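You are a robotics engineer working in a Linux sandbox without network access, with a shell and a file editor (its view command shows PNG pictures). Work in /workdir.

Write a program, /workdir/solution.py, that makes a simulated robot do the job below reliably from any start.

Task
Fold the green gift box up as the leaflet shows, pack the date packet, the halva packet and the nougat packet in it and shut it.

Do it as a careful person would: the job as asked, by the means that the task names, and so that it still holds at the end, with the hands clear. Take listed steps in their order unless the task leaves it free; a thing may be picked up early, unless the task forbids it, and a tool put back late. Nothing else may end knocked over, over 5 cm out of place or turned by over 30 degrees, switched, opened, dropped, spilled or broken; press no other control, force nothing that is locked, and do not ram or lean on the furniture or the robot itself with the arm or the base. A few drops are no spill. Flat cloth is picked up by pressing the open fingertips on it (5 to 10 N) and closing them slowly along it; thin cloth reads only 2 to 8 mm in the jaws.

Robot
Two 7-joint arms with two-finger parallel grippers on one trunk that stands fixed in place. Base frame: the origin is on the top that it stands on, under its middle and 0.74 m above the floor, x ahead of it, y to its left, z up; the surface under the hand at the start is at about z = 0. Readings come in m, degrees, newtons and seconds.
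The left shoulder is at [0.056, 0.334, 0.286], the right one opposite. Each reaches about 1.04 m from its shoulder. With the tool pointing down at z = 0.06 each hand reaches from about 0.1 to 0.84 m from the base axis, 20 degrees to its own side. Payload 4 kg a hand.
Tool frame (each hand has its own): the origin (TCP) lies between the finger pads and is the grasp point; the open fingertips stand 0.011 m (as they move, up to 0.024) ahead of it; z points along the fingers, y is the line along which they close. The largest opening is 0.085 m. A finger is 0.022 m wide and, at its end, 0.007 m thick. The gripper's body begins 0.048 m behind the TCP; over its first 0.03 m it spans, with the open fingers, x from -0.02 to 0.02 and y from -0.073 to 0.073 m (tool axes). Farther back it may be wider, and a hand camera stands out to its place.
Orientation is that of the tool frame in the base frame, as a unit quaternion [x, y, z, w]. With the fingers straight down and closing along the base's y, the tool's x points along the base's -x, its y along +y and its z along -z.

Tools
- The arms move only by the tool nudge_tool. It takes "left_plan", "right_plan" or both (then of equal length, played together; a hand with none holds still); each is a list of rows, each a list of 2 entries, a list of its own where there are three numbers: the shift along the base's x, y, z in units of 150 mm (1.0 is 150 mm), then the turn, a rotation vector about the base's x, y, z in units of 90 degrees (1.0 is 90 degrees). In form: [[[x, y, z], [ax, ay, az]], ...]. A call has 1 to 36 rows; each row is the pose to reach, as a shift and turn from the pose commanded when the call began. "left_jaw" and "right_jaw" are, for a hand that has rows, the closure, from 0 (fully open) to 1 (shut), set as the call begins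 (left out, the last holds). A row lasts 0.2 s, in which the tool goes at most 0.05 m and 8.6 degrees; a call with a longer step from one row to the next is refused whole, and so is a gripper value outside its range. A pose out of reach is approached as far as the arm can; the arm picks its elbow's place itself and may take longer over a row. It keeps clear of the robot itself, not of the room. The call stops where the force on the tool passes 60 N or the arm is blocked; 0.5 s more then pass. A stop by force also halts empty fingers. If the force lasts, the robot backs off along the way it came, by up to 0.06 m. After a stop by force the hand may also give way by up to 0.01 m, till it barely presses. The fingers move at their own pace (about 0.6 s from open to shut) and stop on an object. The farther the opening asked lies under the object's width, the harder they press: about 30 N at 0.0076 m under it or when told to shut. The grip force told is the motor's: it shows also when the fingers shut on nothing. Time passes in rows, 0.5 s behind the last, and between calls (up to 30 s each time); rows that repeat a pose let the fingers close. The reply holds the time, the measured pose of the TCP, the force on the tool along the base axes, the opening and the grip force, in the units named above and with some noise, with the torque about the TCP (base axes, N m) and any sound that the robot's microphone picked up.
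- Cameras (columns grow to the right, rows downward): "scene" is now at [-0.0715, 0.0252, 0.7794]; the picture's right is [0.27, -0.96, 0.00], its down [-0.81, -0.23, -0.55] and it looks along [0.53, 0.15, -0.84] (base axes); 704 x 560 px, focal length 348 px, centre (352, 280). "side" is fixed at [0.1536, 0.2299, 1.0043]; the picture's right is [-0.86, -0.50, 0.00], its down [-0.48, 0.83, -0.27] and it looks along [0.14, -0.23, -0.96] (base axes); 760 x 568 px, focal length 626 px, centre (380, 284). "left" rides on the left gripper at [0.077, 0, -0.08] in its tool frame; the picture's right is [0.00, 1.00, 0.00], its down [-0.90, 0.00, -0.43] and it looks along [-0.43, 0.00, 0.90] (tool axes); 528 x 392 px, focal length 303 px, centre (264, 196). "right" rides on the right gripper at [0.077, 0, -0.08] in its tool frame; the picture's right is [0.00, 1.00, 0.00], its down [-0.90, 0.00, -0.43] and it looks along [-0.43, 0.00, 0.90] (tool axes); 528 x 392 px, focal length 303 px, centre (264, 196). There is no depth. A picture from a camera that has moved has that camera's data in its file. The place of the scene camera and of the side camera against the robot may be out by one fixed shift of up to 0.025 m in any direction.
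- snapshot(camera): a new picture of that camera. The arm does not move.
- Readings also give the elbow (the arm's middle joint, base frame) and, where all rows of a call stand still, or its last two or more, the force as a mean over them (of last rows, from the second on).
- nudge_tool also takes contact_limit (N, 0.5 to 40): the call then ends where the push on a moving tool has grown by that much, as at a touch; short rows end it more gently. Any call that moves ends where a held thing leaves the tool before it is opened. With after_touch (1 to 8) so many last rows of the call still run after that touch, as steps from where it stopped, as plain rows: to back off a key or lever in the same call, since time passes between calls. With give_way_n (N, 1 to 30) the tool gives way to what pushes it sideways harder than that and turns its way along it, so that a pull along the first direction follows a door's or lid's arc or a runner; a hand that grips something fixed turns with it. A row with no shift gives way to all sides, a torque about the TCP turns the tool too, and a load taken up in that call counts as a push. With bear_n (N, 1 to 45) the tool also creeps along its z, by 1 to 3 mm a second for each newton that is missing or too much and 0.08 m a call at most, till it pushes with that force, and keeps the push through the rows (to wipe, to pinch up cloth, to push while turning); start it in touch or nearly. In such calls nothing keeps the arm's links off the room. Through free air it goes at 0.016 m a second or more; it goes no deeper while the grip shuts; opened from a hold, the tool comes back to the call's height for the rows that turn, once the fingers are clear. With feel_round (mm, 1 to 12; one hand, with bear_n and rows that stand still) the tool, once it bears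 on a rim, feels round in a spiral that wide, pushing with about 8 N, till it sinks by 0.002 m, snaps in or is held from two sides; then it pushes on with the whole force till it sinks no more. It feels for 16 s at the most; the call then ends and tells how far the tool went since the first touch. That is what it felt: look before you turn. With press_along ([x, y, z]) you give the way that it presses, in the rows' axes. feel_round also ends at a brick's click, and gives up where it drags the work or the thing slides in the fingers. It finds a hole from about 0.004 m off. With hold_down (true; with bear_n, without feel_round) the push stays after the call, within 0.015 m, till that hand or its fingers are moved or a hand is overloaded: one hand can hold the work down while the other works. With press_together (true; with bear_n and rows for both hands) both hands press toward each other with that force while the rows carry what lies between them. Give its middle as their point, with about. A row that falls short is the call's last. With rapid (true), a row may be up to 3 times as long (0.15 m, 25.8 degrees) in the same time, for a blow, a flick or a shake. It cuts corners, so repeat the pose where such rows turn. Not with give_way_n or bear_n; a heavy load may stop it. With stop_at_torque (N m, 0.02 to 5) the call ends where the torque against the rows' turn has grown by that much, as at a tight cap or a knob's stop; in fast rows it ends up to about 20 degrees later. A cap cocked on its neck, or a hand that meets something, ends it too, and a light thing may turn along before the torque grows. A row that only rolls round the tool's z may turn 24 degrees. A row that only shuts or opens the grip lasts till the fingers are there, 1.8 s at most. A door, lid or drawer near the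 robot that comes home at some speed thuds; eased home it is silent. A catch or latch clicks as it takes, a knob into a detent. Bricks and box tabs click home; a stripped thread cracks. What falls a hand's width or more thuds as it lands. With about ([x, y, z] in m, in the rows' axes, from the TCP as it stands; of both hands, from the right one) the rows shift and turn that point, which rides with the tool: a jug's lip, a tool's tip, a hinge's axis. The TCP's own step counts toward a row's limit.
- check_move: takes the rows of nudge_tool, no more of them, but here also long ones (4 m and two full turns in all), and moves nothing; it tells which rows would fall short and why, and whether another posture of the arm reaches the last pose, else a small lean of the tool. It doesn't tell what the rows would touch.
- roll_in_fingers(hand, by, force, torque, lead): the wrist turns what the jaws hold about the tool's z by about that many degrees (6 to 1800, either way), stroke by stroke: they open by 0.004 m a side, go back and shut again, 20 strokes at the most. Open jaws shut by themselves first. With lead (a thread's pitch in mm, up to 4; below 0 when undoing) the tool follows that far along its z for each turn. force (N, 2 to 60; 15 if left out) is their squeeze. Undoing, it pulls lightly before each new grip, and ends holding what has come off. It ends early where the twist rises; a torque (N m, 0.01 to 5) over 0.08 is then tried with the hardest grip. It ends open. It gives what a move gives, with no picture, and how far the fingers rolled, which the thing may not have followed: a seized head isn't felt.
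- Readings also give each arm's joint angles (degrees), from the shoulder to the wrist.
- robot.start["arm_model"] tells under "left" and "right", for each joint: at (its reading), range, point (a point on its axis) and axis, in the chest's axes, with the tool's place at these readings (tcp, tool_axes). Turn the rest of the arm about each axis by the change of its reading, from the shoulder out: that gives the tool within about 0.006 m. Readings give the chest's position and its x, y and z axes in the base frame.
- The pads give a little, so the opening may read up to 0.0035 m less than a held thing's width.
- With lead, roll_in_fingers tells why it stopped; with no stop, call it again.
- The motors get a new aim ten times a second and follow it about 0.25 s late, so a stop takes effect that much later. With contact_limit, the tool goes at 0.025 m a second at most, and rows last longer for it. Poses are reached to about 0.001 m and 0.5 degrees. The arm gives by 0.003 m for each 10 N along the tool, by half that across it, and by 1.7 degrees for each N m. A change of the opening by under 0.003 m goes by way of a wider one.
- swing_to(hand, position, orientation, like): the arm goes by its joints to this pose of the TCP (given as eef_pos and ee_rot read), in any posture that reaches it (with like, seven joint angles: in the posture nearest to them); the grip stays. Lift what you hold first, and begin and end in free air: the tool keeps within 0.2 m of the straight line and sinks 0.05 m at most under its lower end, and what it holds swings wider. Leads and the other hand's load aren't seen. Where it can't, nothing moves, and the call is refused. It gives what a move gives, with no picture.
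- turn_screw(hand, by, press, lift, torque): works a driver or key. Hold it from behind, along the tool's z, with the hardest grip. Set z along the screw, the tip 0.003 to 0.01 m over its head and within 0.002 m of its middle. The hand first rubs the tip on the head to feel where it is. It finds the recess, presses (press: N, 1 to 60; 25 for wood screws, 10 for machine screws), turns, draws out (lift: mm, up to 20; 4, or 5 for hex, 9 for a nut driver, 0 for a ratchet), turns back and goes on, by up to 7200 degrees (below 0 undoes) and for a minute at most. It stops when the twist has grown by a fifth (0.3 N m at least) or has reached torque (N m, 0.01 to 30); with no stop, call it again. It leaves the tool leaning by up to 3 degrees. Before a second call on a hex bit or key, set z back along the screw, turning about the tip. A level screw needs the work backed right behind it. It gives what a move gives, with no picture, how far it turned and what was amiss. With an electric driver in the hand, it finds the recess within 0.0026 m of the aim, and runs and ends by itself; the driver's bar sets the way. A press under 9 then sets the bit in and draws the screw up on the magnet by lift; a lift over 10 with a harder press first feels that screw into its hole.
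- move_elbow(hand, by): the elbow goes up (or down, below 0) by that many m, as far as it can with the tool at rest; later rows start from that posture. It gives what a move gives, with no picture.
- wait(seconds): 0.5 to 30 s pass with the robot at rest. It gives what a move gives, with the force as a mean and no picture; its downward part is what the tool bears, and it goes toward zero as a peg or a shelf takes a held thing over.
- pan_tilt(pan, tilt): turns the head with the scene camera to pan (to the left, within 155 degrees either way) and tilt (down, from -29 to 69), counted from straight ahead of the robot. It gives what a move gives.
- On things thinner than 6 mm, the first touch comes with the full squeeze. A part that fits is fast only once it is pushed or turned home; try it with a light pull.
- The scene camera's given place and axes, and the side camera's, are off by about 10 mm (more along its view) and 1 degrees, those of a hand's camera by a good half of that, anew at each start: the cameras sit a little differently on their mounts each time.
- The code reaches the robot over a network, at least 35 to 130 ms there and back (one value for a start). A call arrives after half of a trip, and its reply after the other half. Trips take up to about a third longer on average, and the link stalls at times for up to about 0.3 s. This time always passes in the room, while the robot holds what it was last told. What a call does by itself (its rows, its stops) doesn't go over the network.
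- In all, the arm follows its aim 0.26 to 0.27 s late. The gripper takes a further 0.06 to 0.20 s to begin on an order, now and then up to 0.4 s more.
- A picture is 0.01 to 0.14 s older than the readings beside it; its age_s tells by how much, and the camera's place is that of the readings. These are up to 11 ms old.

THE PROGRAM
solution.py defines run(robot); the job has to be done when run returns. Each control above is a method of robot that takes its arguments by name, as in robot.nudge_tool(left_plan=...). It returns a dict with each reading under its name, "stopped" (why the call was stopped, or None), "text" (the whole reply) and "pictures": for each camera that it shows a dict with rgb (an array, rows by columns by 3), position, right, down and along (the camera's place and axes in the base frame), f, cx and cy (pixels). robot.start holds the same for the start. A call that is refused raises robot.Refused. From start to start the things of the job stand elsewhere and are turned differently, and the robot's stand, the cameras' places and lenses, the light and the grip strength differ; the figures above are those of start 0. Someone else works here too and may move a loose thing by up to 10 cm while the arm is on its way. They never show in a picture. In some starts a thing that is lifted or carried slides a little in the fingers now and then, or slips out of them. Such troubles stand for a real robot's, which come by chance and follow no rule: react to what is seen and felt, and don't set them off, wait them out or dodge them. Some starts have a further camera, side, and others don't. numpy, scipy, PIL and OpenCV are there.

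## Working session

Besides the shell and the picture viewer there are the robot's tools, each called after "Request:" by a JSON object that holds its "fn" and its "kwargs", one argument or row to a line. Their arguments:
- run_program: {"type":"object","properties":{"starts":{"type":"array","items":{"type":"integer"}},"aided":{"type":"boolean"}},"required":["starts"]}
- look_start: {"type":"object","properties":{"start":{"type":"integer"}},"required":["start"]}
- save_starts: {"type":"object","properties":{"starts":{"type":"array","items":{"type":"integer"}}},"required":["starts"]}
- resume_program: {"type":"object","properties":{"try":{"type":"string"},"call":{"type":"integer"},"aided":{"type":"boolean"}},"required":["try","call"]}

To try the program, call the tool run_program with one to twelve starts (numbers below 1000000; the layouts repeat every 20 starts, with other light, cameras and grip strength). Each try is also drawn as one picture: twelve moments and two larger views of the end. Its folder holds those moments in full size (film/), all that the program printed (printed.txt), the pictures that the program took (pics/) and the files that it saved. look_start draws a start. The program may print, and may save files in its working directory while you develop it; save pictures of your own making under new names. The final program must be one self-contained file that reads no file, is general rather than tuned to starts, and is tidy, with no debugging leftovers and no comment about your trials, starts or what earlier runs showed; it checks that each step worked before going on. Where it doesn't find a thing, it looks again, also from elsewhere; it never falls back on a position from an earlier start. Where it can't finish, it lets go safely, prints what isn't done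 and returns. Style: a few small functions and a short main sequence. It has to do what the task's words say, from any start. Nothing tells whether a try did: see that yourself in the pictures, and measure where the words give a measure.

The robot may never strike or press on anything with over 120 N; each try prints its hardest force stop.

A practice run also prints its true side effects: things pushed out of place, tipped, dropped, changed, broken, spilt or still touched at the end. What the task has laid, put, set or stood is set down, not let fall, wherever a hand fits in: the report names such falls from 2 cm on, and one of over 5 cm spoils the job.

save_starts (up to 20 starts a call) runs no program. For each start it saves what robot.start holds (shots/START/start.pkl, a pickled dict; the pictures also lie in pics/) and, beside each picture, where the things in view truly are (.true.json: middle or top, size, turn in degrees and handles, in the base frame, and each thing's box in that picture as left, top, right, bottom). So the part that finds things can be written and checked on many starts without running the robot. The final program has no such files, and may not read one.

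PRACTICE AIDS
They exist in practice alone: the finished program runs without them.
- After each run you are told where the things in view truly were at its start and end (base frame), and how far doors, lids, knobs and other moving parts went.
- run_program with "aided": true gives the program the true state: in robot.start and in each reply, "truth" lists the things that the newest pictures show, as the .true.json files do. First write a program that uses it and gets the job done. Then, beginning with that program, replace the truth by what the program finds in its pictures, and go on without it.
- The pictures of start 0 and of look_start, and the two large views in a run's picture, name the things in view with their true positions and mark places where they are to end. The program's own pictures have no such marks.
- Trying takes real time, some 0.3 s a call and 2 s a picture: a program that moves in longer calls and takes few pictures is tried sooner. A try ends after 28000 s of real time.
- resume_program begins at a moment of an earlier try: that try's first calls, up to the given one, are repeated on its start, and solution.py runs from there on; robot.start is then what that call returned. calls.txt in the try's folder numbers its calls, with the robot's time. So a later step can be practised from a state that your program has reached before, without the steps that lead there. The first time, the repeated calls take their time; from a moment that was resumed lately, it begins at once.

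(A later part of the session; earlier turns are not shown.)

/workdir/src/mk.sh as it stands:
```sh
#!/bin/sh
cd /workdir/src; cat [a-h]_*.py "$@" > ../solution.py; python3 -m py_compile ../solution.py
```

```bash
cd /workdir/src; cat e_arms.py
```

```text
# ---------------------------------------------------------------- moving

HOME = {'left': at((350, 520, 226), tool(135)), 'right': at((330, -250, 226), tool(-135))}
POSTURE = {'left': [-40, 10, -10, 110, 0, 60, 77], 'right': [10, 5, -10, 118, 0, 55, 28]}


def in_rows(start, goals, step):
    """Divides the hands' ways into rows that are short enough."""
    rows = []
    for goal in goals:
        lengths = np.linalg.norm([difference(a, b) for a, b in zip(start, goal)], axis=2)
        count = max(1, int(np.ceil(np.max(lengths / (step, min(8, step / 2))))))
        rows += [[between(a, b, k / count) for a, b in zip(start, goal)] for k in range(1, count + 1)]
        start = goal
    return rows


class Arms:
    """Moves the hands through poses in the base frame and keeps the last readings."""

    def __init__(self, robot):
        self.robot, self.reply, self.clicks = robot, robot.start, 0
        self.aims = {hand: self.pose(hand) for hand in SIGN}

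    def pose(self, hand):
        pose = shift(*np.multiply(self.reply[f'{hand}_eef_pos'], 1000))
        pose[:3, :3] = Rotation.from_quat(self.reply[f'{hand}_ee_rot']).as_matrix()
        return pose

    def opening(self, hand):
        return 1000 * self.reply[f'{hand}_opening']

    def plan(self, hand, poses):
        return [np.divide(difference(self.aims[hand], pose), [[150], [90]]).tolist() for pose in poses]

    def can_go(self, hand, poses):
        return 'every row is in reach' in self.robot.check_move(**{f'{hand}_plan': self.plan(hand, poses)})['text']

    def go(self, paths, step=45, opening=None, **options):
        """Returns True if the way ended early at the touch that contact_limit asks for."""
        if opening is not None:
            options.update({f'{hand}_jaw': float(np.clip(1 - opening / 85, 0, 1)) for hand in paths})
        rows = list(zip(*paths.values()))
        while rows:
            rows = in_rows([self.aims[hand] for hand in paths], rows, step)
            done = min(len(rows), 22)
            plans = {f'{hand}_plan': self.plan(hand, poses) for hand, poses in zip(paths, zip(*rows[:done]))}
            self.reply = self.robot.nudge_tool(**plans, **options)
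            self.clicks += ' '.join(re.findall('heard:.*', self.reply['text'])).count('click')
            stop = self.reply['stopped']
            self.aims.update({hand: self.pose(hand) if stop or 'bear_n' in options else pose for hand, pose in zip(paths, rows[done - 1])})
            if stop and 'held thing left' in stop:
                done = int(re.search(r'row (\d+)', stop).group(1)) - 1
            elif stop and 'contact_limit' in options:
                return True
            elif stop or re.search('out of reach|would meet', self.reply['text']):
                self.aims.update({hand: self.pose(hand) for hand in paths})
                raise Trouble(stop or 'a hand cannot get where it should')
            rows = rows[done:]
        return False

    def perform(self, moves, box=np.eye(4)):
        for move in moves:
            path = [box @ pose for pose in move.path]
            self.go({move.hand: path}, move.step, move.opening)
            if move.push:
                self.go({move.hand: path[-1:] * 6}, bear_n=move.push, hold_down=True, press_along=[0, 0, -1])
            if move.wait:
                self.reply = self.robot.wait(seconds=move.wait)

    def go_home(self, turning=True):
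        """Lifts the hands, takes them out of the picture and gives the arms their usual posture."""
        ends = {hand: HOME[hand] if turning else shift(*difference(aim, HOME[hand])[0]) @ aim for hand, aim in self.aims.items()}
        self.go({hand: [over(self.aims[hand]), ends[hand]] for hand in SIGN})
        for hand, pose in HOME.items():
            self.reply = self.robot.swing_to(hand=hand, position=(pose[:3, 3] / 1000).tolist(), like=POSTURE[hand],
                                             orientation=Rotation.from_matrix(pose[:3, :3]).as_quat().tolist())
        self.aims = {hand: self.pose(hand) for hand in SIGN}

    def let_go(self, hands):
        """Opens the hands a little and lifts them, one after the other."""
        for hand in hands:
            self.aims[hand] = pose = self.pose(hand)
            self.go({hand: [pose] * 3 + [over(pose)]}, 20, self.opening(hand) + 15)


class Eyes:
    """Takes pictures, with each camera's mount corrected as far as it is known."""

    def __init__(self, robot):
        self.robot = robot
        self.mounts = {camera: np.zeros(6) for camera in ('scene', 'left', 'right')}

    def view(self, camera='scene'):
        return View(self.robot.snapshot(camera=camera)['pictures'][camera], camera, self.mounts[camera])


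def look_around(arms, eyes, hand, point):
    """Pictures of the table around a point, from three sides."""
    views = []
    for yaw in (225, 135, 45):
        arms.go({hand: [at((*point[:2], HIGH), tool(SIGN[hand] * yaw))]}, opening=85)
        views.append(eyes.view(hand))
    arms.go_home()
    return views


def locate(view, box, folds):
    return fit_box([view], [search_box(view, box, folds, range(-30, 31, 2))], folds)


def apart(first, second):
    """How far two poses are apart, with a degree counted as a millimetre."""
    return np.linalg.norm(difference(first, second))


def calibrate(arms, eyes):
    """Finds the flat blank, and corrects all cameras by looking at it from several sides."""
    for _ in range(3):
        views = [eyes.view()]
        guess = search_box(views[0], np.eye(4), {}, range(-180, 180, 3))
        for hand, sign in SIGN.items():
            views += look_around(arms, eyes, hand, apply(guess, (90, sign * 70, 0)))
        if apart(locate(views[0], guess, {}), locate(eyes.view(), guess, {})) < 2:
            return fit_box(views, [search_box(view, guess, {}, range(-6, 7, 2)) for view in views], {}, eyes.mounts)
    raise Trouble('the blank does not lie still')
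```

```bash
cd /workdir/src; cat g_job.py h_main.py z_dev.py
```

```text
# ---------------------------------------------------------------- the job

SLOTS = {'date': 1, 'halva': -1, 'nougat': 0}
LOOKOUTS = ((250, 300), (250, -50), (480, 300), (480, -50))


def folded(stages):
    return {crease: angle for stage in stages for step in stage for crease, angle in step.folds.items()}


class Job:
    """What is known of the box, the loose packets and the table, and the work on them."""

    def __init__(self, robot):
        self.arms, self.eyes = Arms(robot), Eyes(robot)
        self.folds, self.packets, self.set_aside = {}, {packet.name: packet for packet in PACKETS}, {}
        self.box = self.view = self.centres = self.things = self.table = self.other_green = None

    def survey(self):
        self.arms.go_home(turning=False)
        self.box = calibrate(self.arms, self.eyes)
        view = self.eyes.view()
        bare, eye = bare_table(view, self.box), view.pose[:3, 3]
        self.centres = TABLE[::2, ::2][distance_to(bare)[::2, ::2] < 50]
        self.other_green = ndimage.binary_dilation(greenness(view.rgb) > 0, iterations=2)
        self.other_green &= ~ndimage.binary_dilation(silhouette(view, self.box, {}), iterations=5)
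        self.look()
        tops = [apply(packet.pose, rectangle(*packet.size)) for packet in self.packets.values()]
        for top in tops:
            bare |= distance_to(cells_under(np.vstack([top, eye + (top - eye) * eye[2] / (eye[2] - top[:, 2:])]))) < 18
        self.things = ndimage.binary_opening(~bare, np.ones((4, 4)))
        self.table = cells_under(np.vstack([*tops, apply(self.box, box_points({})), SHOULDER * (0, 1, 0), SHOULDER * (0, -1, 0)]))

    def look(self):
        """With the hands at home, finds the box and the loose packets anew."""
        self.view = self.eyes.view()
        self.box = locate(self.view, self.box, self.folds)
        hidden = cv2.dilate(silhouette(self.view, self.box, self.folds), np.ones((5, 5)))
        for name, packet in self.packets.items():
            score, seen = search_packet(self.view, packet, self.centres)
            if score > 0.6 or packet.pose is not None and np.linalg.norm(seen.pose[:2, 3] - packet.pose[:2, 3]) < 8:
                self.packets[name] = seen
            elif packet.pose is None or not cv2.remap(hidden, self.view.project(packet.pose[None, None, :3, 3]).astype(np.float32), None, 0):
                self.packets[name] = self.search(packet, seen if packet.pose is None else packet)

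    def search(self, packet, guess):
        """Looks for a packet with the hands' cameras."""
        for x, y in (np.clip(guess.pose[:2, 3], (250, -150), (480, 400)), *LOOKOUTS):
            views = look_around(self.arms, self.eyes, 'left' if y > 100 else 'right', (x, y))
            score, seen = max((search_packet(view, packet, self.centres) for view in views), key=lambda found: found[0])
            if score > 0.6:
                return seen
        raise Trouble(f'the {packet.name} packet is nowhere to be seen')

    def obstacles(self, name, *boxes):
        """The distances from the low and from the tall things that a hand has to mind when it handles that packet."""
        low = [footprint(packet) for packet in self.packets.values() if packet.name != name]
        upright = [points[points[:, 2] > 30] for points in (apply(box, box_points(folds)) for box, folds in boxes)]
        tall = [cells_under(points) for points in upright if len(points)]
        return distance_to(np.any([self.things, *low], axis=0)), distance_to(np.any([MAST, *tall], axis=0))

    def prepare(self, stages):
        """Sets aside the packets that would be in the way or hard to grasp, and moves the box to suit the first stage."""
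        for _ in range(8):
            self.look()
            places, passed, blocking = plan_stages(self.box, self.folds, stages, self.things, list(self.packets.values()))
            finished = places[-1], folded(FOLDING)
            awkward = [name for name, packet in self.packets.items()
                       if np.linalg.norm(packet.pose[:2, 3] - self.set_aside.get(name, np.inf)) > 15
                       and (name in blocking or grasp_choices(packet, *self.obstacles(name, finished), places[-1])[0][0] > 1)]
            try:
                if awkward:
                    self.move_packet(awkward[0], passed, finished)
                elif apart(places[0], self.box) > 1:
                    self.move_box(places[0])
                else:
                    return
            except Trouble as trouble:
                self.recover(trouble, SIGN)
        raise Trouble('the box cannot be got ready')

    def recover(self, trouble, hands):
        print(f'{trouble}; trying again')
        self.arms.let_go(hands)
        self.arms.go_home()

    def move_box(self, goal):
        grip, release = towing(self.folds)
        self.arms.perform(grip, self.box)
        way = [between(self.box, goal, part) for part in np.linspace(0, 1, 7)]
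        self.arms.go({move.hand: [box @ move.path[-1] for box in way] for move in grip}, 10)
        self.arms.perform(release, goal)
        self.arms.go_home()
        self.box = goal

    def carry(self, choices, goal_for):
        """Carries a packet with the first of the grasps whose whole way is in reach. Returns the hand and the goal."""
        for _, move, packet in choices[:12]:
            hand, down, goal = move.hand, move.path[-1], goal_for(move, packet)
            way = route(hand, packet.pose, goal, self.box, self.folds) @ down
            if self.arms.can_go(hand, [*packet.pose @ move.path, *way, goal @ down]):
                break
        else:
            raise Trouble(f'no hand gets at the {packet.name} packet')
        way[0] = shift(z=90) @ self.grip(move, packet)
        try:
            for pose in way:
                self.arms.go({hand: [pose]}, 25)
                self.check_grip(hand, packet)
        finally:
            self.set_down(hand, packet, down[2, 3])
        return hand, goal

    def grip(self, move, packet):
        """Looks at a packet from close by and grips it. Returns the hand's pose."""
        hand, (_, hover, near, down) = move.hand, move.path
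        self.arms.perform([move._replace(path=move.path[:2])], packet.pose)
        close_by = packet.pose[:2, 3] + np.array(list(itertools.product(range(-24, 25, 4), repeat=2)))
        score, seen = search_packet(self.eyes.view(hand), packet, close_by)
        pose = min((seen.pose @ spin(z=end) for end in (0, 180)), key=lambda pose: apart(pose, packet.pose))
        self.seen = score, packet.name, pose
        if score < 0.5 or apart(pose, packet.pose) > 20:
            raise Trouble(f'the {packet.name} packet is not where it was')
        self.arms.go({hand: [pose @ hover, pose @ near]})
        if self.arms.go({hand: [pose @ down]}, 10, contact_limit=6):
            raise Trouble(f'the fingers met something above the {packet.name} packet')
        self.arms.go({hand: [pose @ down] * 4}, opening=packet.size[1] - 9)
        self.check_grip(hand, packet)
        return pose @ down

    def holds(self, hand, packet):
        return abs(self.arms.opening(hand) - packet.size[1]) < 6

    def check_grip(self, hand, packet):
        if not self.holds(hand, packet):
            raise Trouble(f'the {packet.name} packet is not in the fingers')

    def set_down(self, hand, packet, height):
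        """Lowers the packet in the fingers until it stands, and only then lets go."""
        self.check_grip(hand, packet)
        above = self.arms.aims[hand]
        self.arms.go({hand: [shift(z=height - 3 - above[2, 3]) @ above]}, 10, contact_limit=3)
        self.check_grip(hand, packet)
        self.arms.go({hand: [self.arms.aims[hand]] * 3}, opening=packet.size[1] + 7)
        self.arms.go({hand: [above]}, 15)

    def move_packet(self, name, passed, finished):
        now = self.box, self.folds
        _, spot = self.carry(grasp_choices(self.packets[name], *self.obstacles(name, now)),
                             lambda move, packet: choose_spot(packet, move, self.table, passed, *self.obstacles(name, now, finished)))
        self.packets[name], self.set_aside[name] = self.packets[name]._replace(pose=spot), spot[:2, 3]
        self.arms.go_home()

    def pack(self, name):
        """Sets a packet on the box's floor and slides it to its side, where the open fingers would not fit."""
        side = SLOTS[name]
        for _ in range(5):
            self.prepare([SHUTTING])
            try:
                goal = self.box @ shift(4, 26 * side)
                choices = grasp_choices(self.packets[name], *self.obstacles(name, (self.box, self.folds)), goal)
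                hand, _ = self.carry(choices, lambda *_: goal)
                if side:
                    self.arms.perform(slide_packet(hand, side), self.box)
                self.arms.go_home()
                del self.packets[name]
                return
            except Trouble as trouble:
                self.recover(trouble, SIGN)
        raise Trouble(f'the {name} packet cannot be packed')

    def fold(self, step, later):
        """Does a step of the leaflet, and again if the picture shows that it did not take."""
        after = {**self.folds, **step.folds}
        for _ in range(3):
            self.prepare(later)
            try:
                self.arms.perform(step.hold, self.box)
                if apart(locate(self.eyes.view(), self.box, self.folds), self.box) > 6:
                    raise Trouble('the box has moved')
                self.arms.perform(step.work, self.box)
                self.arms.go_home()
            except Trouble as trouble:
                self.recover(trouble, (step.work[0].hand, step.hold[0].hand))
            if self.shows(after):
                self.folds = after
                return
        raise Trouble('the card does not stay folded')

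    def shows(self, folds):
        """Whether the picture agrees better with these folds than with the present ones."""
        view = self.eyes.view()
        self.box = locate(view, self.box, folds)
        old, new = (silhouette(view, self.box, state) for state in (self.folds, folds))
        telling = ndimage.binary_opening(old != new) & ~self.other_green
        self.share = np.mean(((greenness(view.rgb) > 0) == new)[telling]), telling.sum()
        return self.share[0] > 0.5


def run(robot):
    job, stages = Job(robot), FOLDING + (SHUTTING,)
    work = [('look at the table', job.survey)]
    for number, stage in enumerate(stages):
        if stage is SHUTTING:
            work += [(f'pack the {name} packet', partial(job.pack, name)) for name in SLOTS]
        work += [(step.name, partial(job.fold, step, (stage[k:], *stages[number + 1:]))) for k, step in enumerate(stage)]
    work = resume(job, work)
    try:
        while work:
            work[0][1]()
            report(job, work.pop(0)[0])
        print('The box is folded, packed and shut.')
    except (Trouble, robot.Refused) as trouble:
        print(f'Stopped: {trouble}. Not done: {", ".join(name for name, _ in work)}.')
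        job.arms.let_go(SIGN)


import pickle, time
np.set_printoptions(precision=0, suppress=True, linewidth=170)
TRUTH = {}
PREV = {}
LOG = []
class Spy:
    def __init__(s, robot):
        s._r = robot; s.start = robot.start; s.Refused = robot.Refused; s.n = 0; s.t = 0; s.note(robot.start); s.fmax = 0
    def note(s, r):
        for t in r.get('truth') or []: TRUTH[t['name']] = t
        s.t = r.get('time', s.t); s.last = r
    def __getattr__(s, k):
        f = getattr(s._r, k)
        def g(**a):
            r = f(**a); s.n += 1
            if isinstance(r, dict):
                s.note(r)
                LOG.append('%d %s t=%s %s | %s' % (s.n, k, r.get('time'), {q: v for q, v in a.items() if 'plan' not in q}, r['text'].replace('\n', '; ')))
            return r
        return g
def truebox():
    t = TRUTH['green gift box']; return frame(t['centre'][0]*1000, t['centre'][1]*1000, t['yaw']+90)
def truepacket(name):
    t = TRUTH[name + ' packet']; return shift(z=t['centre'][2]*1000) @ frame(t['centre'][0]*1000, t['centre'][1]*1000, t['yaw'])
def angles():
    A = {''.join(w[0] for w in k[15:].split()): t['now'] for k, t in TRUTH.items() if 'now' in t and k.startswith('green')}
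    d = {k: v for k, v in A.items() if abs(v-PREV.get(k, 0)) > 2.5}; PREV.update(d)
    return ' '.join('%s=%.0f' % kv for kv in sorted(d.items()))
def f1(a): return '(' + ' '.join('%.1f' % v for v in a) + ')'
def f0(a): return '(' + ' '.join('%.0f' % v for v in a) + ')'
def err(box): return f1(place_of(np.linalg.inv(box) @ truebox())) if 'green gift box' in TRUTH else ''
def keep(name, thing): pickle.dump(thing, open(name+'.pkl', 'wb'))
def note(*a):
    LOG.append('#### ' + ' '.join(map(str, a))); open('log.txt', 'w').write('\n'.join(LOG))
def report(job, name):
    r = job.arms.robot; extra = ''
    if name.startswith('pack') and TRUTH:
        job.eyes.view(); extra = ' '.join(p.name[0] + f0(place_of(np.linalg.inv(truebox()) @ truepacket(p.name))) for p in PACKETS if p.name not in job.packets)
    line = '%d t%.0f %s: %s e%s %s %s c%d %s' % (r.n, r.t, name.replace('fold the ', ''), f0(place_of(job.box)), err(job.box), angles(), f1(getattr(job, 'share', [])), job.arms.clicks, extra)
    job.share = []
    note(line)
    if name.startswith(('pack', 'shut')) or name.endswith(('left side', 'flap')): print(line)
    keep('state_%03d' % r.n, {k: v for k, v in job.__dict__.items() if k in ('box', 'folds', 'centres', 'things', 'table', 'other_green', 'set_aside')} | dict(mounts=job.eyes.mounts, packets={k: p.pose for k, p in job.packets.items()}))
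def traced(name):
    f = getattr(Job, name)
    def g(job, *a):
        n = job.arms.robot.n; r = f(job, *a)
        if name == 'move_box': job.look(); line = 'tow %s off %s' % (f0(place_of(a[0])), f0(place_of(np.linalg.inv(a[0]) @ job.box)))
        if name == 'move_packet': line = 'aside %s %s %.1f' % (a[0], f0(place_of(job.packets[a[0]].pose)), choose_spot.cost)
        if name == 'search': line = 'search %s %s' % (a[0].name, f0(place_of(r.pose)))
        if name == 'grip': line = 'grip %s %s %.2f %s' % (a[1].name, a[0].hand, job.seen[0], f1((place_of(np.linalg.inv(job.seen[2]) @ truepacket(a[1].name)) + 90) % 180 - 90) if TRUTH else '')
        if name == 'recover': line = 'recovered'
        if name not in ('move_box', 'recover'): print('  %d %s' % (n, line))
        note(line); return r
    setattr(Job, name, g)
for _n in ('move_box', 'move_packet', 'search', 'grip', 'recover'): traced(_n)
_run = run
def run(robot):
    try: _run(Spy(robot))
    finally: note('end')

RESUME = LAST = None
def resume(job, work):
    if not RESUME: return work[:[n for n, _ in work].index(LAST) + 1] if LAST else work
    import zlib, base64
    S = pickle.loads(zlib.decompress(base64.b64decode(RESUME[0]))); job.eyes.mounts = S.pop('mounts'); P = S.pop('packets')
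    job.packets = {p.name: p._replace(pose=P[p.name]) for p in PACKETS if p.name in P}; job.__dict__.update(S); job.arms.robot.n = RESUME[2]
    k = [n for n, _ in work].index(RESUME[1]); e = [n for n, _ in work].index(RESUME[3]) + 1 if RESUME[3] else None
    return work[k:e]
def slow(job, moves, cams=('scene',), first=0, last=99, every=1):
    """perform, with a picture and a line after each waypoint"""
    k = 0; A = job.arms
    for move in moves:
        for i, pose in enumerate(move.path):
            if k > last: return
            A.perform([move._replace(path=[pose], wait=move.wait * (i == len(move.path) - 1), push=move.push)], job.box); rep = A.reply; k += 1
            if k > first and k % every == 0:
                for c in cams: cv2.imwrite('s_%02d_%s.png' % (k, c), A.robot.snapshot(camera=c)['pictures'][c]['rgb'][..., ::-1])
                tip = apply(np.linalg.inv(job.box) @ A.pose(move.hand), (0, 0, finger_length(A.opening(move.hand))))
                print(k, 'c%d' % A.robot.n, 'tip', f0(tip), 'F', f0(rep[move.hand + '_ft_force']), 'e', err(job.box), angles())
SLOW = {}
_fold = Job.fold
def fold(job, step, later):
    if step.name not in SLOW: return _fold(job, step, later)
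    job.prepare(later); report(job, 'ready'); job.arms.perform(step.hold, job.box)
    slow(job, step.work, *SLOW[step.name]); job.arms.go_home(); job.shows({**job.folds, **step.folds}); job.folds = {**job.folds, **step.folds}
Job.fold = fold
```

```bash
cd /workdir/src; cat b_vision.py c_packets.py f_plan.py
```

```text
# ---------------------------------------------------------------- seeing

CELL = 4
TABLE = np.stack(np.meshgrid(np.arange(-80, 800, CELL), np.arange(-520, 800, CELL), indexing='ij'), -1)


class View:
    """A picture and where it was taken from."""

    def __init__(self, picture, camera, mount):
        self.camera = camera
        self.rgb = cv2.GaussianBlur(picture['rgb'].astype(np.float32), (0, 0), 0.6)
        self.focus, self.centre = picture['f'], np.array([picture['cx'], picture['cy']]) - 0.5
        self.nominal = np.eye(4)
        self.nominal[:3] = np.c_[picture['right'], picture['down'], picture['along'], np.multiply(picture['position'], 1000)]
        self.remount(mount)

    def remount(self, mount):
        self.pose = self.nominal @ shift(*mount[:3]) @ spin(*mount[3:])

    def project(self, points):
        local = apply(np.linalg.inv(self.pose), points)
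        return self.centre + self.focus * local[..., :2] / np.maximum(local[..., 2:], 1)

    def sample(self, pixels):
        return cv2.remap(self.rgb, pixels.astype(np.float32), None, cv2.INTER_LINEAR)

    def from_above(self, grid, height):
        return self.sample(self.project(np.dstack([grid, np.full(grid.shape[:2], height)])))


def greenness(rgb):
    """1 for the box's green, -1 for anything else and 0 where it is too dark to tell."""
    red, green, blue = np.moveaxis(rgb, -1, 0)
    is_green = (green - red > 0.1 * (green + red) + 3) & (green > 1.08 * blue)
    return np.where(is_green, 1, np.where(green > 55, -1, 0)).astype(np.float32)


def faces_seen(view, box, folds):
    """The corners, in the box frame, of that face of each panel which is turned to the camera."""
    eye = apply(np.linalg.inv(box), view.pose[:3, 3])
    faces = {}
    for name, pose in panel_poses(folds).items():
        height = 3 * (apply(np.linalg.inv(pose), eye)[2] > 0)
        faces[name] = apply(pose, [(x, y, height) for x, y in PANELS[name][3]])
    return faces


def silhouette(view, box, folds):
    mask = np.zeros(view.rgb.shape[:2], np.uint8)
    for corners in faces_seen(view, box, folds).values():
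        cv2.fillPoly(mask, [np.round(view.project(apply(box, corners)) * 16).astype(np.int32)], 1, shift=4)
    return mask


def search_box(view, box, folds, turns):
    """The pose, among the given turns and all shifts, at which the box covers the picture's green best."""
    pixels = view.project(np.dstack([TABLE, np.full(TABLE.shape[:2], 3)])).astype(np.float32)
    green = greenness(view.sample(pixels))
    around = np.stack(np.meshgrid(*[np.arange(-320, 321, CELL)] * 2, indexing='ij'), -1)
    middle = (len(around) // 2,) * 2
    best = -np.inf
    for turn in turns:
        turned = box @ spin(z=turn)
        shape = np.zeros(around.shape[:2], np.uint8)
        for corners in faces_seen(view, turned, folds).values():
            eye, corners = view.pose[:3, 3], apply(turned, corners)
            shadow = eye + (corners - eye) * (eye[2] - 3) / (eye[2] - corners[:, 2:]) - box[:3, 3]
            cv2.fillPoly(shape, [np.round(shadow[:, 1::-1] / CELL + middle).astype(np.int32)], 1)
        pattern = 2.0 * shape - cv2.dilate(shape, np.ones((11, 11)))
        score = cv2.filter2D(green, -1, pattern, borderType=cv2.BORDER_CONSTANT)
        if score.max() > best:
            best = score.max()
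            found = frame(*TABLE[np.unravel_index(score.argmax(), score.shape)], place_of(turned)[2])
    return found


def box_edges(view, box, folds, reach):
    """Points on the box's firm outline, the pixels at which the picture shows them, and the outline's normals."""
    loose = ('ear', 'lid', 'wing', 'flap') if 'back' in folds else ('front ear',) if folds else ()
    sides = [along_outline(corners, 4) for name, corners in faces_seen(view, box, folds).items() if not name.endswith(loose)]
    points, directions = (np.vstack(part) for part in zip(*sides))
    pixels = view.project(apply(box, points))
    normals = (view.project(apply(box, points + directions)) - pixels) @ [[0, 1], [-1, 0]]
    normals /= np.linalg.norm(normals, axis=1, keepdims=True)
    steps = np.arange(-reach, reach + 0.1, 0.5)
    lines = (pixels[:, None] + normals[:, None] * steps[:, None]).astype(np.float32)
    covered = cv2.remap(silhouette(view, box, folds), lines, None, cv2.INTER_NEAREST)
    flip = covered[:, -1] == 1
    normals[flip], lines[flip], covered[flip] = -normals[flip], lines[flip, ::-1], covered[flip, ::-1]
    colours = view.sample(lines)
    good = (covered == (steps < 0))[:, abs(steps) > 1.6].all(axis=1)
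    good &= (greenness(colours[:, 0]) > 0) & (greenness(colours[:, -1]) < 0)
    level = (colours[..., 1] - colours[..., 0])[good]
    level = (level - level[:, -1:]) / np.maximum(level[:, :1] - level[:, -1:], 1)
    offsets = np.clip(3 * level - 1, 0, 1).sum(axis=1) * 0.5 - reach - 0.25
    return points[good], pixels[good] + normals[good] * offsets[:, None], normals[good]


def fit_box(views, guesses, folds, mounts=()):
    """The box's pose from its outline in the views. Also corrects the mounts of the cameras that are given."""
    values = np.concatenate([place_of(guesses[-1]), *(mounts[camera] for camera in mounts)])
    doubt = np.concatenate([[1e4] * 3, *([15] * 3 + [1] * 3 if camera == 'scene' else [5] * 3 + [0.6] * 3 for camera in mounts)])

    def misfit(values, edges):
        for camera, mount in zip(mounts, values[3:].reshape(-1, 6)):
            mounts[camera] = mount
            for view in views:
                if view.camera == camera:
                    view.remount(mount)
        gaps = [((view.project(apply(frame(*values[:3]), points)) - pixels) * normals).sum(axis=1)
                for view, (points, pixels, normals) in zip(views, edges)]
        return np.concatenate(gaps + [values / doubt])

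    for reach, slack in ((9, 3), (6, 1), (4, 0.4), (4, 0.4)):
        edges = [box_edges(view, guess, folds, reach) for view, guess in zip(views, guesses)]
        values = least_squares(misfit, values, args=(edges,), loss='cauchy', f_scale=slack, x_scale='jac').x
        gaps = misfit(values, edges)
        guesses = [frame(*values[:3])] * len(views)
    if np.sum(abs(gaps) < 1) < 25:
        raise Trouble('the outline of the box is not in sight')
    return guesses[0]


class Packet(NamedTuple):
    """A packet's name, its length, width and height as it lies, and how its shades differ from the table's."""
    name: str
    size: tuple
    contrast: tuple
    pose: np.ndarray = None


PACKETS = (Packet('date', (85, 45, 22), (-0.5, 0.7, 0.55)),
           Packet('halva', (70, 45, 20), (0.18, 0.05, 0.17)),
           Packet('nougat', (80, 34, 20), (-0.05, 0.6, -0.42)))
GLARE = np.array([0.4, -0.1, -0.25])


def shades(rgb):
    """Brightness, redness and yellowness, on a scale at which the light only adds to them."""
    red, green, blue = np.moveaxis(np.log(rgb + 4), -1, 0)
    return np.stack([green, 3 * (red - green), 3 * (green - blue)], -1)


def rectangle(length, width, height=0):
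    return np.array([(x, y, height) for x, y in symmetric([(-length / 2, width / 2), (length / 2, width / 2)])])


def packet_scores(view, packet, centres, yaw, gap):
    """How well the packet's rim shows in the picture if it lies at each of the centres; 1 at best."""
    points, directions = along_outline(apply(spin(z=yaw), rectangle(*packet.size))[:, :2], 3.5 * gap)
    outward, rim = directions @ [[0, 1], [-1, 0]], centres[:, None] + points
    hidden = ((view.pose[:2, 3] - rim) * outward).sum(axis=2) < 0
    inside = view.sample(view.project(np.dstack([rim - gap * outward, np.full(hidden.shape, packet.size[2])])))
    outside = view.sample(view.project(np.dstack([rim + gap * outward, packet.size[2] * hidden])))
    likeness = []
    for wanted in (np.array(packet.contrast), 0.45 * np.array(packet.contrast) + 0.55 * GLARE):
        contrast = (shades(inside) - shades(outside)) / (wanted @ wanted)
        likeness.append(np.tanh(1.5 * contrast @ wanted) / (1 + (np.cross(contrast, wanted) ** 2).sum(axis=2)))
    return np.maximum(likeness[0], 0.8 * likeness[1]).mean(axis=1)


def search_packet(view, packet, centres):
    """The best score for the packet near any of the centres, and the packet with that pose."""
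    yaws, best = np.arange(0, 180, 12), 0
    for gap, spread in ((4, 1.5), (2.5, 0.5), (1.5, 0)):
        scores = np.array([packet_scores(view, packet, centres, yaw, gap) for yaw in yaws])
        turn, index = np.unravel_index(scores.argmax(), scores.shape)
        best, pose = max(best, scores.max()), frame(*centres[index], yaws[turn])
        centres = centres[index] + spread * np.array(list(itertools.product(range(-5, 6), repeat=2)))
        yaws = yaws[turn] + 2 * spread * np.arange(-4, 5)
    return best, packet._replace(pose=pose)


def bare_table(view, box):
    """The cells of TABLE that are under the flat blank, or around it and not cut off by an edge in the picture."""
    fine, coarse = (cv2.GaussianBlur(shades(view.rgb) * (1, 0.5, 0.5), (0, 0), blur) for blur in (1, 1.8))
    pixels = view.project(np.dstack([TABLE, np.zeros(TABLE.shape[:2])])).astype(np.float32)
    edges = cv2.remap(cv2.dilate(np.linalg.norm(fine - coarse, axis=2), np.ones((2, 2))), pixels, None, cv2.INTER_LINEAR)
    blank = ndimage.binary_dilation(cv2.remap(silhouette(view, box, {}), pixels, None, cv2.INTER_NEAREST), iterations=3)
    smooth = ndimage.binary_opening((edges < 0.013) & ~blank, np.ones((4, 4)))
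    regions = ndimage.label(smooth)[0]
    labels, contact = np.unique(regions[ndimage.binary_dilation(blank, iterations=3)], return_counts=True)
    things = ~blank & ~np.isin(regions, labels[(labels > 0) & (contact > 20)])
    return ~ndimage.binary_opening(things, np.ones((4, 4)))


# ---------------------------------------------------------------- choosing places

SHOULDER = np.array([58, 334, 286])
UPPER_ARM, FOREARM, WRIST = 420.8, 314.3, 309


def unit(vectors):
    return vectors / np.linalg.norm(vectors, axis=-1, keepdims=True)


def reach_margin(hand, paths):
    """How far the elbow and wrist joints stay from their ends along each path from home and back, in about degrees."""
    home = np.broadcast_to(HOME[hand], (len(paths), 1, 4, 4))
    paths = np.concatenate([home, paths, home], axis=1)
    x, y, z, tcp = np.moveaxis((paths if hand == 'left' else MIRROR @ paths @ MIRROR)[..., :3, :].astype(np.float32), -1, 0)
    wrist = tcp - WRIST * z - SHOULDER
    stretch, ahead = np.linalg.norm(wrist, axis=-1), unit(wrist)
    outward = unit(np.cross([0, 0, 1], ahead))
    upward = np.cross(ahead, outward)
    bend = np.clip((stretch ** 2 + FOREARM ** 2 - UPPER_ARM ** 2) / (2 * stretch * FOREARM), -1, 1)[..., None]
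    margins = []
    for swivel in (-25, 10, 50):
        forearm = bend * ahead - np.sqrt(1 - bend ** 2) * (cos(swivel) * upward + sin(swivel) * outward)
        along_x, along_y, along_z = ((forearm * axis).sum(axis=-1) for axis in (x, y, z))
        pitch, roll = np.degrees([np.arccos(np.clip(along_z, -1, 1)), np.unwrap(np.arctan2(along_y, along_x))])
        margins.append(np.minimum(117 - pitch, 175 - abs(roll)))
    return np.min([np.max(margins, axis=0), (stretch - 236) / 2.5, (715 - stretch) / 5], axis=(0, 2))


def hand_points(opening):
    """Points on the fingertips, the knuckles, the body and the camera, in the tool frame."""
    parts = (rectangle(22, opening + 14, finger_length(opening)), rectangle(40, 122 + opening / 3.5, -63),
             rectangle(76, 76, -70), rectangle(30, 40, -50) + (80, 0, 0))
    return np.vstack([np.vstack([corners, along_outline(corners, 30)[0]]) for corners in parts])


def thinned(points):
    """The lowest of the points in each square centimetre."""
    points = points[np.argsort(points[:, 2])]
    return points[np.unique(points[:, :2] // 10, axis=0, return_index=True)[1]]


def swept(moves):
    points, last = [], {}
    for move in moves:
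        start, opening = last.get(move.hand, (move.path[0], 0))
        last[move.hand] = move.path[-1], opening if move.opening is None else move.opening
        shape = hand_points(last[move.hand][1])
        points += [apply(pose, shape) for pose, in in_rows([start], zip(move.path), 25)]
    points = np.vstack(points)
    return thinned(points[points[:, 2] < 200])


def box_points(folds):
    sides = [apply(pose, along_outline(np.array([(x, y, 0) for x, y in PANELS[name][3]]), 8)[0]) for name, pose in panel_poses(folds).items()]
    return thinned(np.vstack(sides))


def cells_under(points):
    """The cells of TABLE inside the points' convex outline."""
    mask = np.zeros(TABLE.shape[:2], np.uint8)
    corners = np.round((points[:, 1::-1] - TABLE[0, 0, ::-1]) / CELL).astype(np.int32)
    return cv2.fillConvexPoly(mask, cv2.convexHull(corners), 1) > 0


def cells_at(points):
    mask = np.zeros(TABLE.shape[:2], bool)
    mask[tuple(np.clip((points[:, :2] - TABLE[0, 0]) // CELL, 0, np.subtract(mask.shape, 1)).astype(int).T)] = True
    return mask


def distance_to(cells):
    """Each cell's distance from the marked ones; below zero inside them."""
    return CELL * (ndimage.distance_transform_edt(~cells) - ndimage.distance_transform_edt(cells)).astype(np.float32)


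def room(distances, poses, points, height=25):
    """For each pose, how far the points stay from things that are that high at their rim and rise inward."""
    flat = np.einsum('pij,nj->pni', poses[:, :2, :2], points[:, :2]) + poses[:, None, :2, 3]
    cells = ((flat - TABLE[0, 0]) / CELL)[..., ::-1].astype(np.float32)
    away = cv2.remap(distances, cells, None, cv2.INTER_LINEAR, borderMode=cv2.BORDER_REPLICATE)
    return (away + 0.6 * np.maximum(points[:, 2] - height, 0)).min(axis=1)


def shortfall(margin, wanted):
    return 4 * np.maximum(0, 1 - margin / wanted) ** 2


MAST = cells_under(rectangle(92, 46) + (20, 0, 0))


def risk(moves, poses, low, tall):
    """How near the moves come to low things, tall things and the arms' limits, if made in each of the frames."""
    points = swept(moves)
    total = shortfall(room(low, poses, points), 10) + shortfall(room(tall, poses, points, np.inf), 12)
    for hand in {move.hand for move in moves}:
        paths = poses[:, None] @ np.array([pose for move in moves if move.hand == hand for pose in move.path[::-2][::-1]])
        total += shortfall(reach_margin(hand, paths), 8)
    return total


def footprint(packet):
    return cells_under(apply(packet.pose, rectangle(*packet.size)))


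def frames(places):
    poses = np.tile(np.eye(4), (len(places), 1, 1))
    poses[:, :3, :3] = Rotation.from_rotvec(np.radians(places) * (0, 0, 1)).as_matrix()
    poses[:, :2, 3] = places[:, :2]
    return poses


BOX_PLACES = list(itertools.product(range(240, 421, 15), range(20, 341, 20), range(-36, 28, 9)))
PACKET_PLACES = frames(np.array(list(itertools.product(range(90, 611, 20), range(-320, 561, 20), range(-180, 180, 30)))))


def choose_place(box, folds, stage, things, packets):
    """The pose to bring the box to for the stage's steps, and the points that box and hands pass on the way and there."""
    places = np.array([place_of(box), *BOX_PLACES])
    poses, halfway = frames(places), frames((places + places[0]) / 2)
    travel = np.linalg.norm((places - places[0]) * (1, 1, 3), axis=1)
    low, tall = distance_to(things), distance_to(MAST)
    routines = [step.hold + step.work for step in stage]
    outline, hands = box_points(folds), swept(sum(routines, []))
    moving = 1 + travel / 250 + risk(towing(folds)[0], poses, low, tall)
    moving += shortfall(np.minimum(room(low, halfway, outline), room(low, poses, outline)), 8)
    cost = sum(risk(moves, poses, low, tall) for moves in routines) + (travel > 0) * moving
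    for packet in packets:
        away = distance_to(footprint(packet))
        nearest = np.min([room(away, halfway, outline), room(away, poses, outline), room(away, poses, hands)], axis=0)
        cost += np.minimum(shortfall(nearest, 12), 1.2)
    best = cost.argmin()
    choose_place.cost = cost[best]
    return poses[best], np.vstack([apply(halfway[best], outline), apply(poses[best], outline), apply(poses[best], hands)])


def plan_stages(box, folds, stages, things, packets):
    """The box's pose for the first stage, the points passed in all of them, and the packets that lie in the way."""
    places, passed, blocking = [box], [], []
    for stage in stages:
        free = [packet for packet in packets if packet.name not in blocking]
        place, points = choose_place(places[-1], folds, stage, things, free)
        blocking += [packet.name for packet in free if room(distance_to(footprint(packet)), np.eye(4)[None], points)[0] < 5]
        places, passed = places + [place], passed + [points]
        folds = {**folds, **{crease: angle for step in stage for crease, angle in step.folds.items()}}
    return places[1:], thinned(np.vstack(passed)), blocking


def grasp(hand, packet, lean=0, offset=0):
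    """The way down around a packet, in its frame."""
    pose = at((offset, 0, 4 + 11 * abs(sin(lean))), tool(0, lean), packet.size[1])
    return Move(hand, [over(pose), shift(z=120) @ pose, shift(z=35) @ pose, pose], packet.size[1] + 22)


def heading(hand, pose):
    """The pose's yaw, counted the way round that the wrist can turn from home."""
    return (place_of(pose)[2] - 135 * SIGN[hand] + 180) % 360 - 180 + 135 * SIGN[hand]


def route(hand, start, end, box, folds):
    """A carried packet's poses from above the start to above the end. It goes round the mast and the lid, and turns in the open."""
    def way_out(pose):
        x, y, _ = (np.linalg.inv(box) @ pose)[:3, 3]
        if x < 10 or 'back' not in folds:
            return [pose[:2, 3], np.maximum(pose[:2, 3], (180, -np.inf))]
        side = np.copysign(max(abs(y), 200), y)
        return list(apply(box, [(x, y, 0), (x, side, 0), (-20, side, 0)])[:, :2])

    first, last = way_out(start), way_out(end)[::-1]
    points = first + [(first[-1] + last[0]) / 2] + last
    yaws = np.interp(range(len(points)), (1, len(points) - 2), (heading(hand, start), heading(hand, end)))
    return shift(z=90) @ frames(np.c_[points, yaws])


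def grasp_choices(packet, low, tall, goal=None):
    """Grasps by rising risk, each with the packet turned end for end as the grasp has it. For a goal they are upright."""
    choices = []
    for hand, end, lean, offset in itertools.product(SIGN, (0, 180), (0, -18, 18, -36, 36), (0, -20, 20)):
        if goal is None or lean == offset == 0:
            move, pose = grasp(hand, packet, lean, offset), packet.pose @ spin(z=end)
            cost = risk([move], pose[None], low, tall)[0] + (abs(lean) + abs(offset)) / 60 - SIGN[hand] * (pose[1, 3] - 100) / 2000
            if goal is not None:
                cost += shortfall(reach_margin(hand, (goal @ move.path)[None]), 8)[0] + abs(heading(hand, pose) - heading(hand, goal)) / 900
            choices.append((cost, move, packet._replace(pose=pose)))
    return sorted(choices, key=lambda choice: choice[0])


def choose_spot(packet, move, table, passed, low, tall):
    """Where to set a packet down with that grasp: on the table, clear of the passed points and easy to grasp again."""
    outline = along_outline(rectangle(*packet.size[:2]), 10)[0]
    poses = PACKET_PLACES[room(distance_to(~table), PACKET_PLACES, outline) > 0]
    needed = distance_to(np.any([ndimage.binary_dilation(cells_at(passed[passed[:, 2] < height]), iterations=reach)
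                                 for height, reach in ((30, 4), (45, 2))], axis=0))
    cost = shortfall(room(needed, poses, outline), 15) + shortfall(room(low, poses, outline), 15)
    cost += risk([move], poses, low, tall) + risk([grasp(move.hand, packet)], poses, low, tall)
    cost += np.linalg.norm(poses[:, :2, 3] - packet.pose[:2, 3], axis=1) / 500
    choose_spot.cost = cost.min()
    return poses[cost.argmin()]
```

```bash
cd /workdir/src; cat lv.py res.py t_lib.py t_plan.py x2.py; ls ../runs | tail -12; ls ../runs/042_start0; cat ../runs/042_start0/printed.txt
```

```text
import sys,re,glob,numpy as np
d=glob.glob('/workdir/runs/%s*'%sys.argv[1])[0]; a,b=int(sys.argv[2]),int(sys.argv[3]); J=len(sys.argv)>4
last={}
for l in open(d+'/log.txt'):
    if l.startswith('####'):
        if last.get('in'): print(l.strip()[:120])
        continue
    n=int(l.split()[0]); last['in']=a<=n<=b
    if not last['in']: continue
    head,t=l.split(' | ',1); o='%d %s %s'%(n,head.split()[1][:5],head.split()[2][2:])
    m=re.search(r"_jaw': ([\d.]+)",head)
    if m: o+=' j%.0f'%(85*(1-float(m.group(1))))
    for h in('left','right'):
        g=lambda k:np.array(eval(re.search(h+'_'+k+r': ([^;]*)',t).group(1)))
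        if h+'_eef_pos' in t:
            p=g('eef_pos')*1000; f=g('ft_force')
            if np.abs(p-last.get(h,0)).max()>1.5 or np.abs(f).max()>3 or m:
                o+=' %s(%.0f %.0f %.0f) o%.0f'%(h[0].upper(),*p,g('opening')*1000)+(' F(%.0f %.0f %.0f)'%tuple(f) if np.abs(f).max()>2.5 else '')+(' q%s'%g('joint angles').astype(int) if J else '')
            last[h]=p
    extra=[x for x in t.strip().split('; ') if not re.match(r'(left|right)_|time|chest|head|taken|(left|right) joints allow',x)]
    print(o,' '.join(extra)[:170])
# res.py RUN N 'step name' ['last step']  -> builds a dev solution that resumes after call N of that run
import os,sys,glob,zlib,base64,subprocess
d=glob.glob('/workdir/runs/%s*'%sys.argv[1])[0]; n=int(sys.argv[2])
b=base64.b64encode(zlib.compress(open(d+'/state_%03d.pkl'%n,'rb').read())).decode()
open('/workdir/src/x_res.py','w').write('RESUME = (%r, %r, %d, %r)\n'%(b,sys.argv[3],n,sys.argv[4] if len(sys.argv)>4 else None))
subprocess.run(['/workdir/src/mk.sh','z_dev.py','x_res.py']+os.environ.get('X','').split()); print(d,len(b))
import sys,pickle,time,json,glob,os,re
from PIL import Image
exec(''.join(open('/workdir/src/'+f).read() for f in('a_geometry.py','b_vision.py','c_packets.py','d_steps.py','e_arms.py','f_plan.py','g_job.py')))
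np.set_printoptions(precision=1,suppress=True,linewidth=200)
def rundir(r): return glob.glob('/workdir/runs/%s*'%r)[0]
def state(r,n=None):
    fs=sorted(glob.glob(rundir(r)+'/state_*.pkl')); fs=[f for f in fs if n is None or int(f.split('_')[-1][:-4])<=n]; return pickle.load(open(fs[-1],'rb'))
def pic(r,name):
    d=rundir(r); j=json.load(open(f'{d}/pics/{name}.json')); j['rgb']=np.array(Image.open(f'{d}/pics/{name}.png').convert('RGB')); cam=name.split('_')[1]
    return View(j,cam,state(r)['mounts'][cam])
def draw(v,box,models,size=330,scale=2,centre=None):
    im=cv2.resize(np.clip(v.rgb,0,255).astype(np.uint8),None,fx=scale,fy=scale,interpolation=cv2.INTER_CUBIC)
    for folds,col in zip(models,((255,0,0),(0,0,255),(255,255,0))):
        for c in faces_seen(v,box,folds).values(): cv2.polylines(im,[np.round((v.project(apply(box,c))+.5)*scale-.5).astype(np.int32)],True,col,1)
    c=(v.project(apply(box,centre or (60,0,30)))*scale).astype(int); im=cv2.copyMakeBorder(im,size,size,size,size,0)
    return im[c[1]:c[1]+2*size,c[0]:c[0]+2*size,::-1]
import sys,pickle,time
exec(''.join(open(f).read() for f in('a_geometry.py','b_vision.py','c_packets.py','d_steps.py','e_arms.py','f_plan.py','g_job.py')))
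np.set_printoptions(precision=0,suppress=True,linewidth=200)
D=pickle.load(open('/tmp/D.pkl','rb')); ims=[]
def maps(n):
    d=D[n]; v=View(d['pic'],'scene',d['mount']); bare=bare_table(v,d['box']); P=[p._replace(pose=d['packets'][p.name]) for p in PACKETS]
    for p in P:
        top=apply(p.pose,rectangle(*p.size)); e=v.pose[:3,3]; bare|=distance_to(cells_under(np.vstack([top,e+(top-e)*e[2]/(e[2]-p.size[2])])))<18
    table=cells_under(np.vstack([apply(d['box'],box_points({})),*[apply(p.pose,rectangle(*p.size)) for p in P],[(0,334,0),(0,-334,0)]]))
    return ndimage.binary_opening(~bare,np.ones((4,4))),table,P,d['box']
if __name__=='__main__':
  for n in map(int,sys.argv[1:]):
    J=Job.__new__(Job); J.things,J.table,P,box=maps(n); J.packets={p.name:p for p in P}; t=time.time(); out='%2d %s'%(n,place_of(box))
    costs=[]; cp=choose_place
    def choose_place(*a):
        r=cp(*a); costs.append(choose_place.cost); return r
    places,passed,blocking=plan_stages(box,{},FOLDING+(SHUTTING,),J.things,P); choose_place=cp; fin=places[-1],folded(FOLDING); t=time.time()-t
    for a,b,c in zip([box]+places,places,costs): out+=' | %s %.1f'%(place_of(b).astype(int) if not np.allclose(a,b) else '=',c)
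    for p in P:
        g=grasp_choices(p,*J.obstacles(p.name,fin),places[-1])[0][0]
        if p.name in blocking or g>1:
            c,m,p=grasp_choices(p,*J.obstacles(p.name,(box,{})))[0]; spot=choose_spot(p,m,J.table,passed,*J.obstacles(p.name,(box,{}),fin)); J.packets[p.name]=p._replace(pose=spot)
            out+='\n      %s %s %s %.1f -> %s %.1f then %.1f'%('block' if p.name in blocking else 'awk%.0f'%g,p.name,m.hand,c,place_of(spot),choose_spot.cost,grasp_choices(J.packets[p.name],*J.obstacles(p.name,fin),places[-1])[0][0])
    print(out,'%.0fs'%t,flush=True)
LAST='fold the left ears in'
SLOW[LAST]=(('scene','right'),1,99)
036_start0
036_start14
036_start7
037_start0
038_start0
039_start0
040_start0
041_start0
042_start0
042_start14
042_start4
042_start9
calls.txt
film
film.png
log.txt
pics
printed.txt
solution.py
state_025.pkl
state_054.pkl
state_079.pkl
state_109.pkl
state_137.pkl
state_164.pkl
state_200.pkl
state_226.pkl
state_253.pkl
state_271.pkl
state_296.pkl
state_320.pkl
state_339.pkl
state_357.pkl
200 t567 left side: (333 105 -10) e(-0.5 -1.4 1.1) bw=85 fw=89 liw=86 low=90 lwt=93 (1.0 1502.0) c4 
271 t739 flap: (333 109 -12) e(-1.4 -1.3 0.8) l=-35 tf=51 (1.0 762.0) c4 
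  273 grip date left 0.88 (0.5 1.0 0.0)
296 t787 pack the date packet: (333 109 -12) e(-1.4 -1.3 0.7)  () c4 d(9 55 -0)
  298 grip halva right 0.82 (0.2 -0.5 -1.0)
320 t831 pack the halva packet: (333 109 -12) e(-1.5 -1.6 0.7)  () c4 d(9 55 -0) h(3 -54 -2)
  322 grip nougat left 0.88 (2.2 0.6 -1.0)
339 t867 pack the nougat packet: (333 109 -12) e(-1.4 -1.8 0.9)  () c4 d(9 59 -0) h(3 -54 -2) n(8 2 179)
stopped in row 11 (left hand): the arm was blocked (hand on the other arm); the commanded pose is now the measured one; trying again
357 t905 shut the lid: (408 158 -10) e(-71.9 -36.5 0.1) bw=90 l=5 liw=90 lwt=89 tf=67 (1.0 3474.0) c4 
The box is folded, packed and shut.
```

```bash
cd /workdir/src; python3 lv.py 042_start0 339 357 q; python3 lv.py 042_start4 60 110 | cut -c1-230
```

```text
339 snaps None 
#### 339 t867 pack the nougat packet: (333 109 -12) e(-1.4 -1.8 0.9)  () c4 d(9 59 -0) h(3 -54 -2) n(8 2 179)
340 snaps None 
341 nudge 874.4 j30 L(316 210 126) o30 q[ -3  17 -35 130  17  36 148] R(330 -250 250) o5 q[ 27   0  11 117   0  62  29] 
342 nudge 875.5 j30 L(316 209 50) o30 q[  8  29 -22 135  32  20 133] R(330 -250 250) o5 q[ 27   0  11 117   0  62  29] 
343 nudge 877.3 j2 L(316 209 50) o10 q[  7  29 -22 135  32  20 133] R(330 -250 250) o5 q[ 27   0  11 117   0  62  29] 
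344 nudge 878.1 L(316 209 50) o10 F(-0 1 3) q[  7  29 -22 135  32  19 133] 
345 snaps None 
346 nudge 881.8 j37 L(316 209 50) o10 q[  7  29 -22 135  32  20 133] R(510 37 180) o37 q[34 49  0 54 -8 84 45] 
347 nudge 885.3 L(314 210 49) o10 F(-6 4 -0) q[ 10  28 -20 136  34  17 132] R(360 66 177) o42 F(10 -4 11) q[54 32  2 87  0 59 25] 
348 nudge 886.8 j26 L(315 211 49) o26 F(-5 2 -0) q[  9  28 -20 136  33  17 132] R(355 69 175) o39 F(4 -2 7) q[54 32  2 88  0 59 24] 
349 nudge 888.0 L(317 212 98) o26 q[ -2  22 -34 132  25  30 140] R(351 70 172) o39 q[54 32  1 88  0 59 25] stopped in row 3 (right hand): the held thing left the tool the commanded pose is now the measured one
350 nudge 889.4 L(318 206 245) o26 q[-18   3 -45 116   3  60 163] 
351 nudge 892.1 L(253 239 235) o26 q[-17  -1 -47 122   4  65 166] R(306 101 159) o38 q[65 29  3 96  4 47  9] stops so far: 1 stopped in row 11 (left hand): the arm was blocked (hand on the other arm) the commanded pose is now the measured one
352 nudge 894.5 j53 L(252 239 234) o26 q[-17   0 -47 122   4  66 165] R(308 99 243) o53 q[69 23  5 89  8 60  7] stops so far: 1
353 nudge 896.1 j41 L(252 239 245) o41 q[-17  -1 -46 120   3  68 167] R(308 99 243) o53 q[69 23  5 89  8 60  7] stops so far: 1
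354 nudge 901.8 L(349 519 251) o41 q[-45   9 -14 107   2  62  75] R(333 -252 248) o53 q[ 40   0  20 119   4  60  24] stops so far: 1
355 swing 902.9 stops so far: 1
356 swing 905.1 R(330 -250 250) o53 q[ 38   0  22 118   0  61  28] stops so far: 1
#### recovered
357 snaps None 
#### 357 t905 shut the lid: (408 158 -10) e(-71.9 -36.5 0.1) bw=90 l=5 liw=90 lwt=89 tf=67 (1.0 3474.0) c4
#### end
60 nudge 150.0 L(350 520 250) o85 R(64 186 120) o41 
61 nudge 154.4 R(329 -249 249) o41 
62 swing 155.3 
63 swing 158.3 
#### aside nougat (90 200 -150) 0.3
64 snaps None 
65 check None every row is in reach
66 nudge 172.5 j67 L(580 277 145) o67 R(330 -249 250) o41 
67 snaps None 
68 nudge 174.0 L(585 276 58) o67 
69 nudge 176.0 L(583 277 26) o67 
70 nudge 177.8 j36 L(583 277 26) o45 R(330 -250 250) o41 
#### grip date left 0.83 (2.5 0.5 0.0)
71 nudge 179.3 L(583 278 115) o45 
72 nudge 180.2 L(579 278 115) o45 
73 nudge 183.2 L(379 81 118) o45 
74 nudge 186.4 L(180 -117 115) o45 
75 nudge 187.8 L(90 -119 115) o45 
76 nudge 192.3 L(90 -120 29) o45 stopped in row 10 (left hand): the force on the tool changed by as much as was asked the commanded pose now lies on the row's line, as far along as the tool got
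77 nudge 193.7 j52 L(90 -120 29) o52 R(330 -250 250) o41 
78 nudge 195.6 L(90 -120 116) o52 
79 nudge 200.6 L(327 459 249) o52 
80 nudge 201.8 L(350 521 251) o52 
81 swing 203.2 
82 swing 205.2 
#### aside date (90 -120 -30) 1.3
83 snaps None 
84 nudge 210.3 j85 L(350 520 250) o52 R(250 -120 268) o85 
85 snaps None 
86 nudge 213.4 j85 L(350 520 250) o52 R(250 -120 269) o85 
87 snaps None 
88 nudge 216.6 j85 L(350 520 250) o52 R(249 -120 269) o85 
89 snaps None 
90 nudge 220.0 R(330 -252 249) o85 
91 swing 220.9 
92 swing 222.5 
#### search date (95 -122 150)
93 nudge 242.3 j4 L(325 78 53) o3 R(330 -250 251) o85 
94 nudge 243.3 L(328 78 29) o3 F(-1 0 4) 
95 nudge 245.2 L(328 78 28) o1 F(-4 5 29) 
96 snaps None 
97 nudge 251.0 j85 L(328 78 28) o1 F(-4 5 30) R(180 5 168) o85 
98 nudge 252.4 j85 L(328 78 28) o1 F(-2 4 30) R(180 4 18) o85 
99 nudge 255.9 L(328 77 28) o1 F(-3 5 31) R(189 8 10) o86 F(-8 -5 4) 
100 nudge 256.9 stops so far: 1, the hardest at 60 N stopped in row 3 (left hand): the force on the tool passed its limit at 60 N (the readings are from after the stop) the commanded pos
101 nudge 260.6 j85 L(330 78 29) o3 R(191 8 245) o85 stops so far: 1, the hardest at 60 N
102 nudge 264.2 j18 L(328 80 244) o17 R(191 8 245) o85 stops so far: 1, the hardest at 60 N
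103 nudge 269.5 L(350 521 251) o17 R(330 -251 250) o85 stops so far: 1, the hardest at 60 N
104 swing 272.6 L(350 519 250) o17 stops so far: 1, the hardest at 60 N
105 swing 274.1 stops so far: 1, the hardest at 60 N
#### recovered
106 snaps None 
107 snaps None 
108 nudge 279.9 j85 L(350 519 250) o17 R(249 -122 269) o85 stops so far: 1, the hardest at 60 N
109 snaps None 
110 nudge 283.1 j85 L(350 519 250) o17 R(250 -124 269) o85 stops so far: 1, the hardest at 60 N
```

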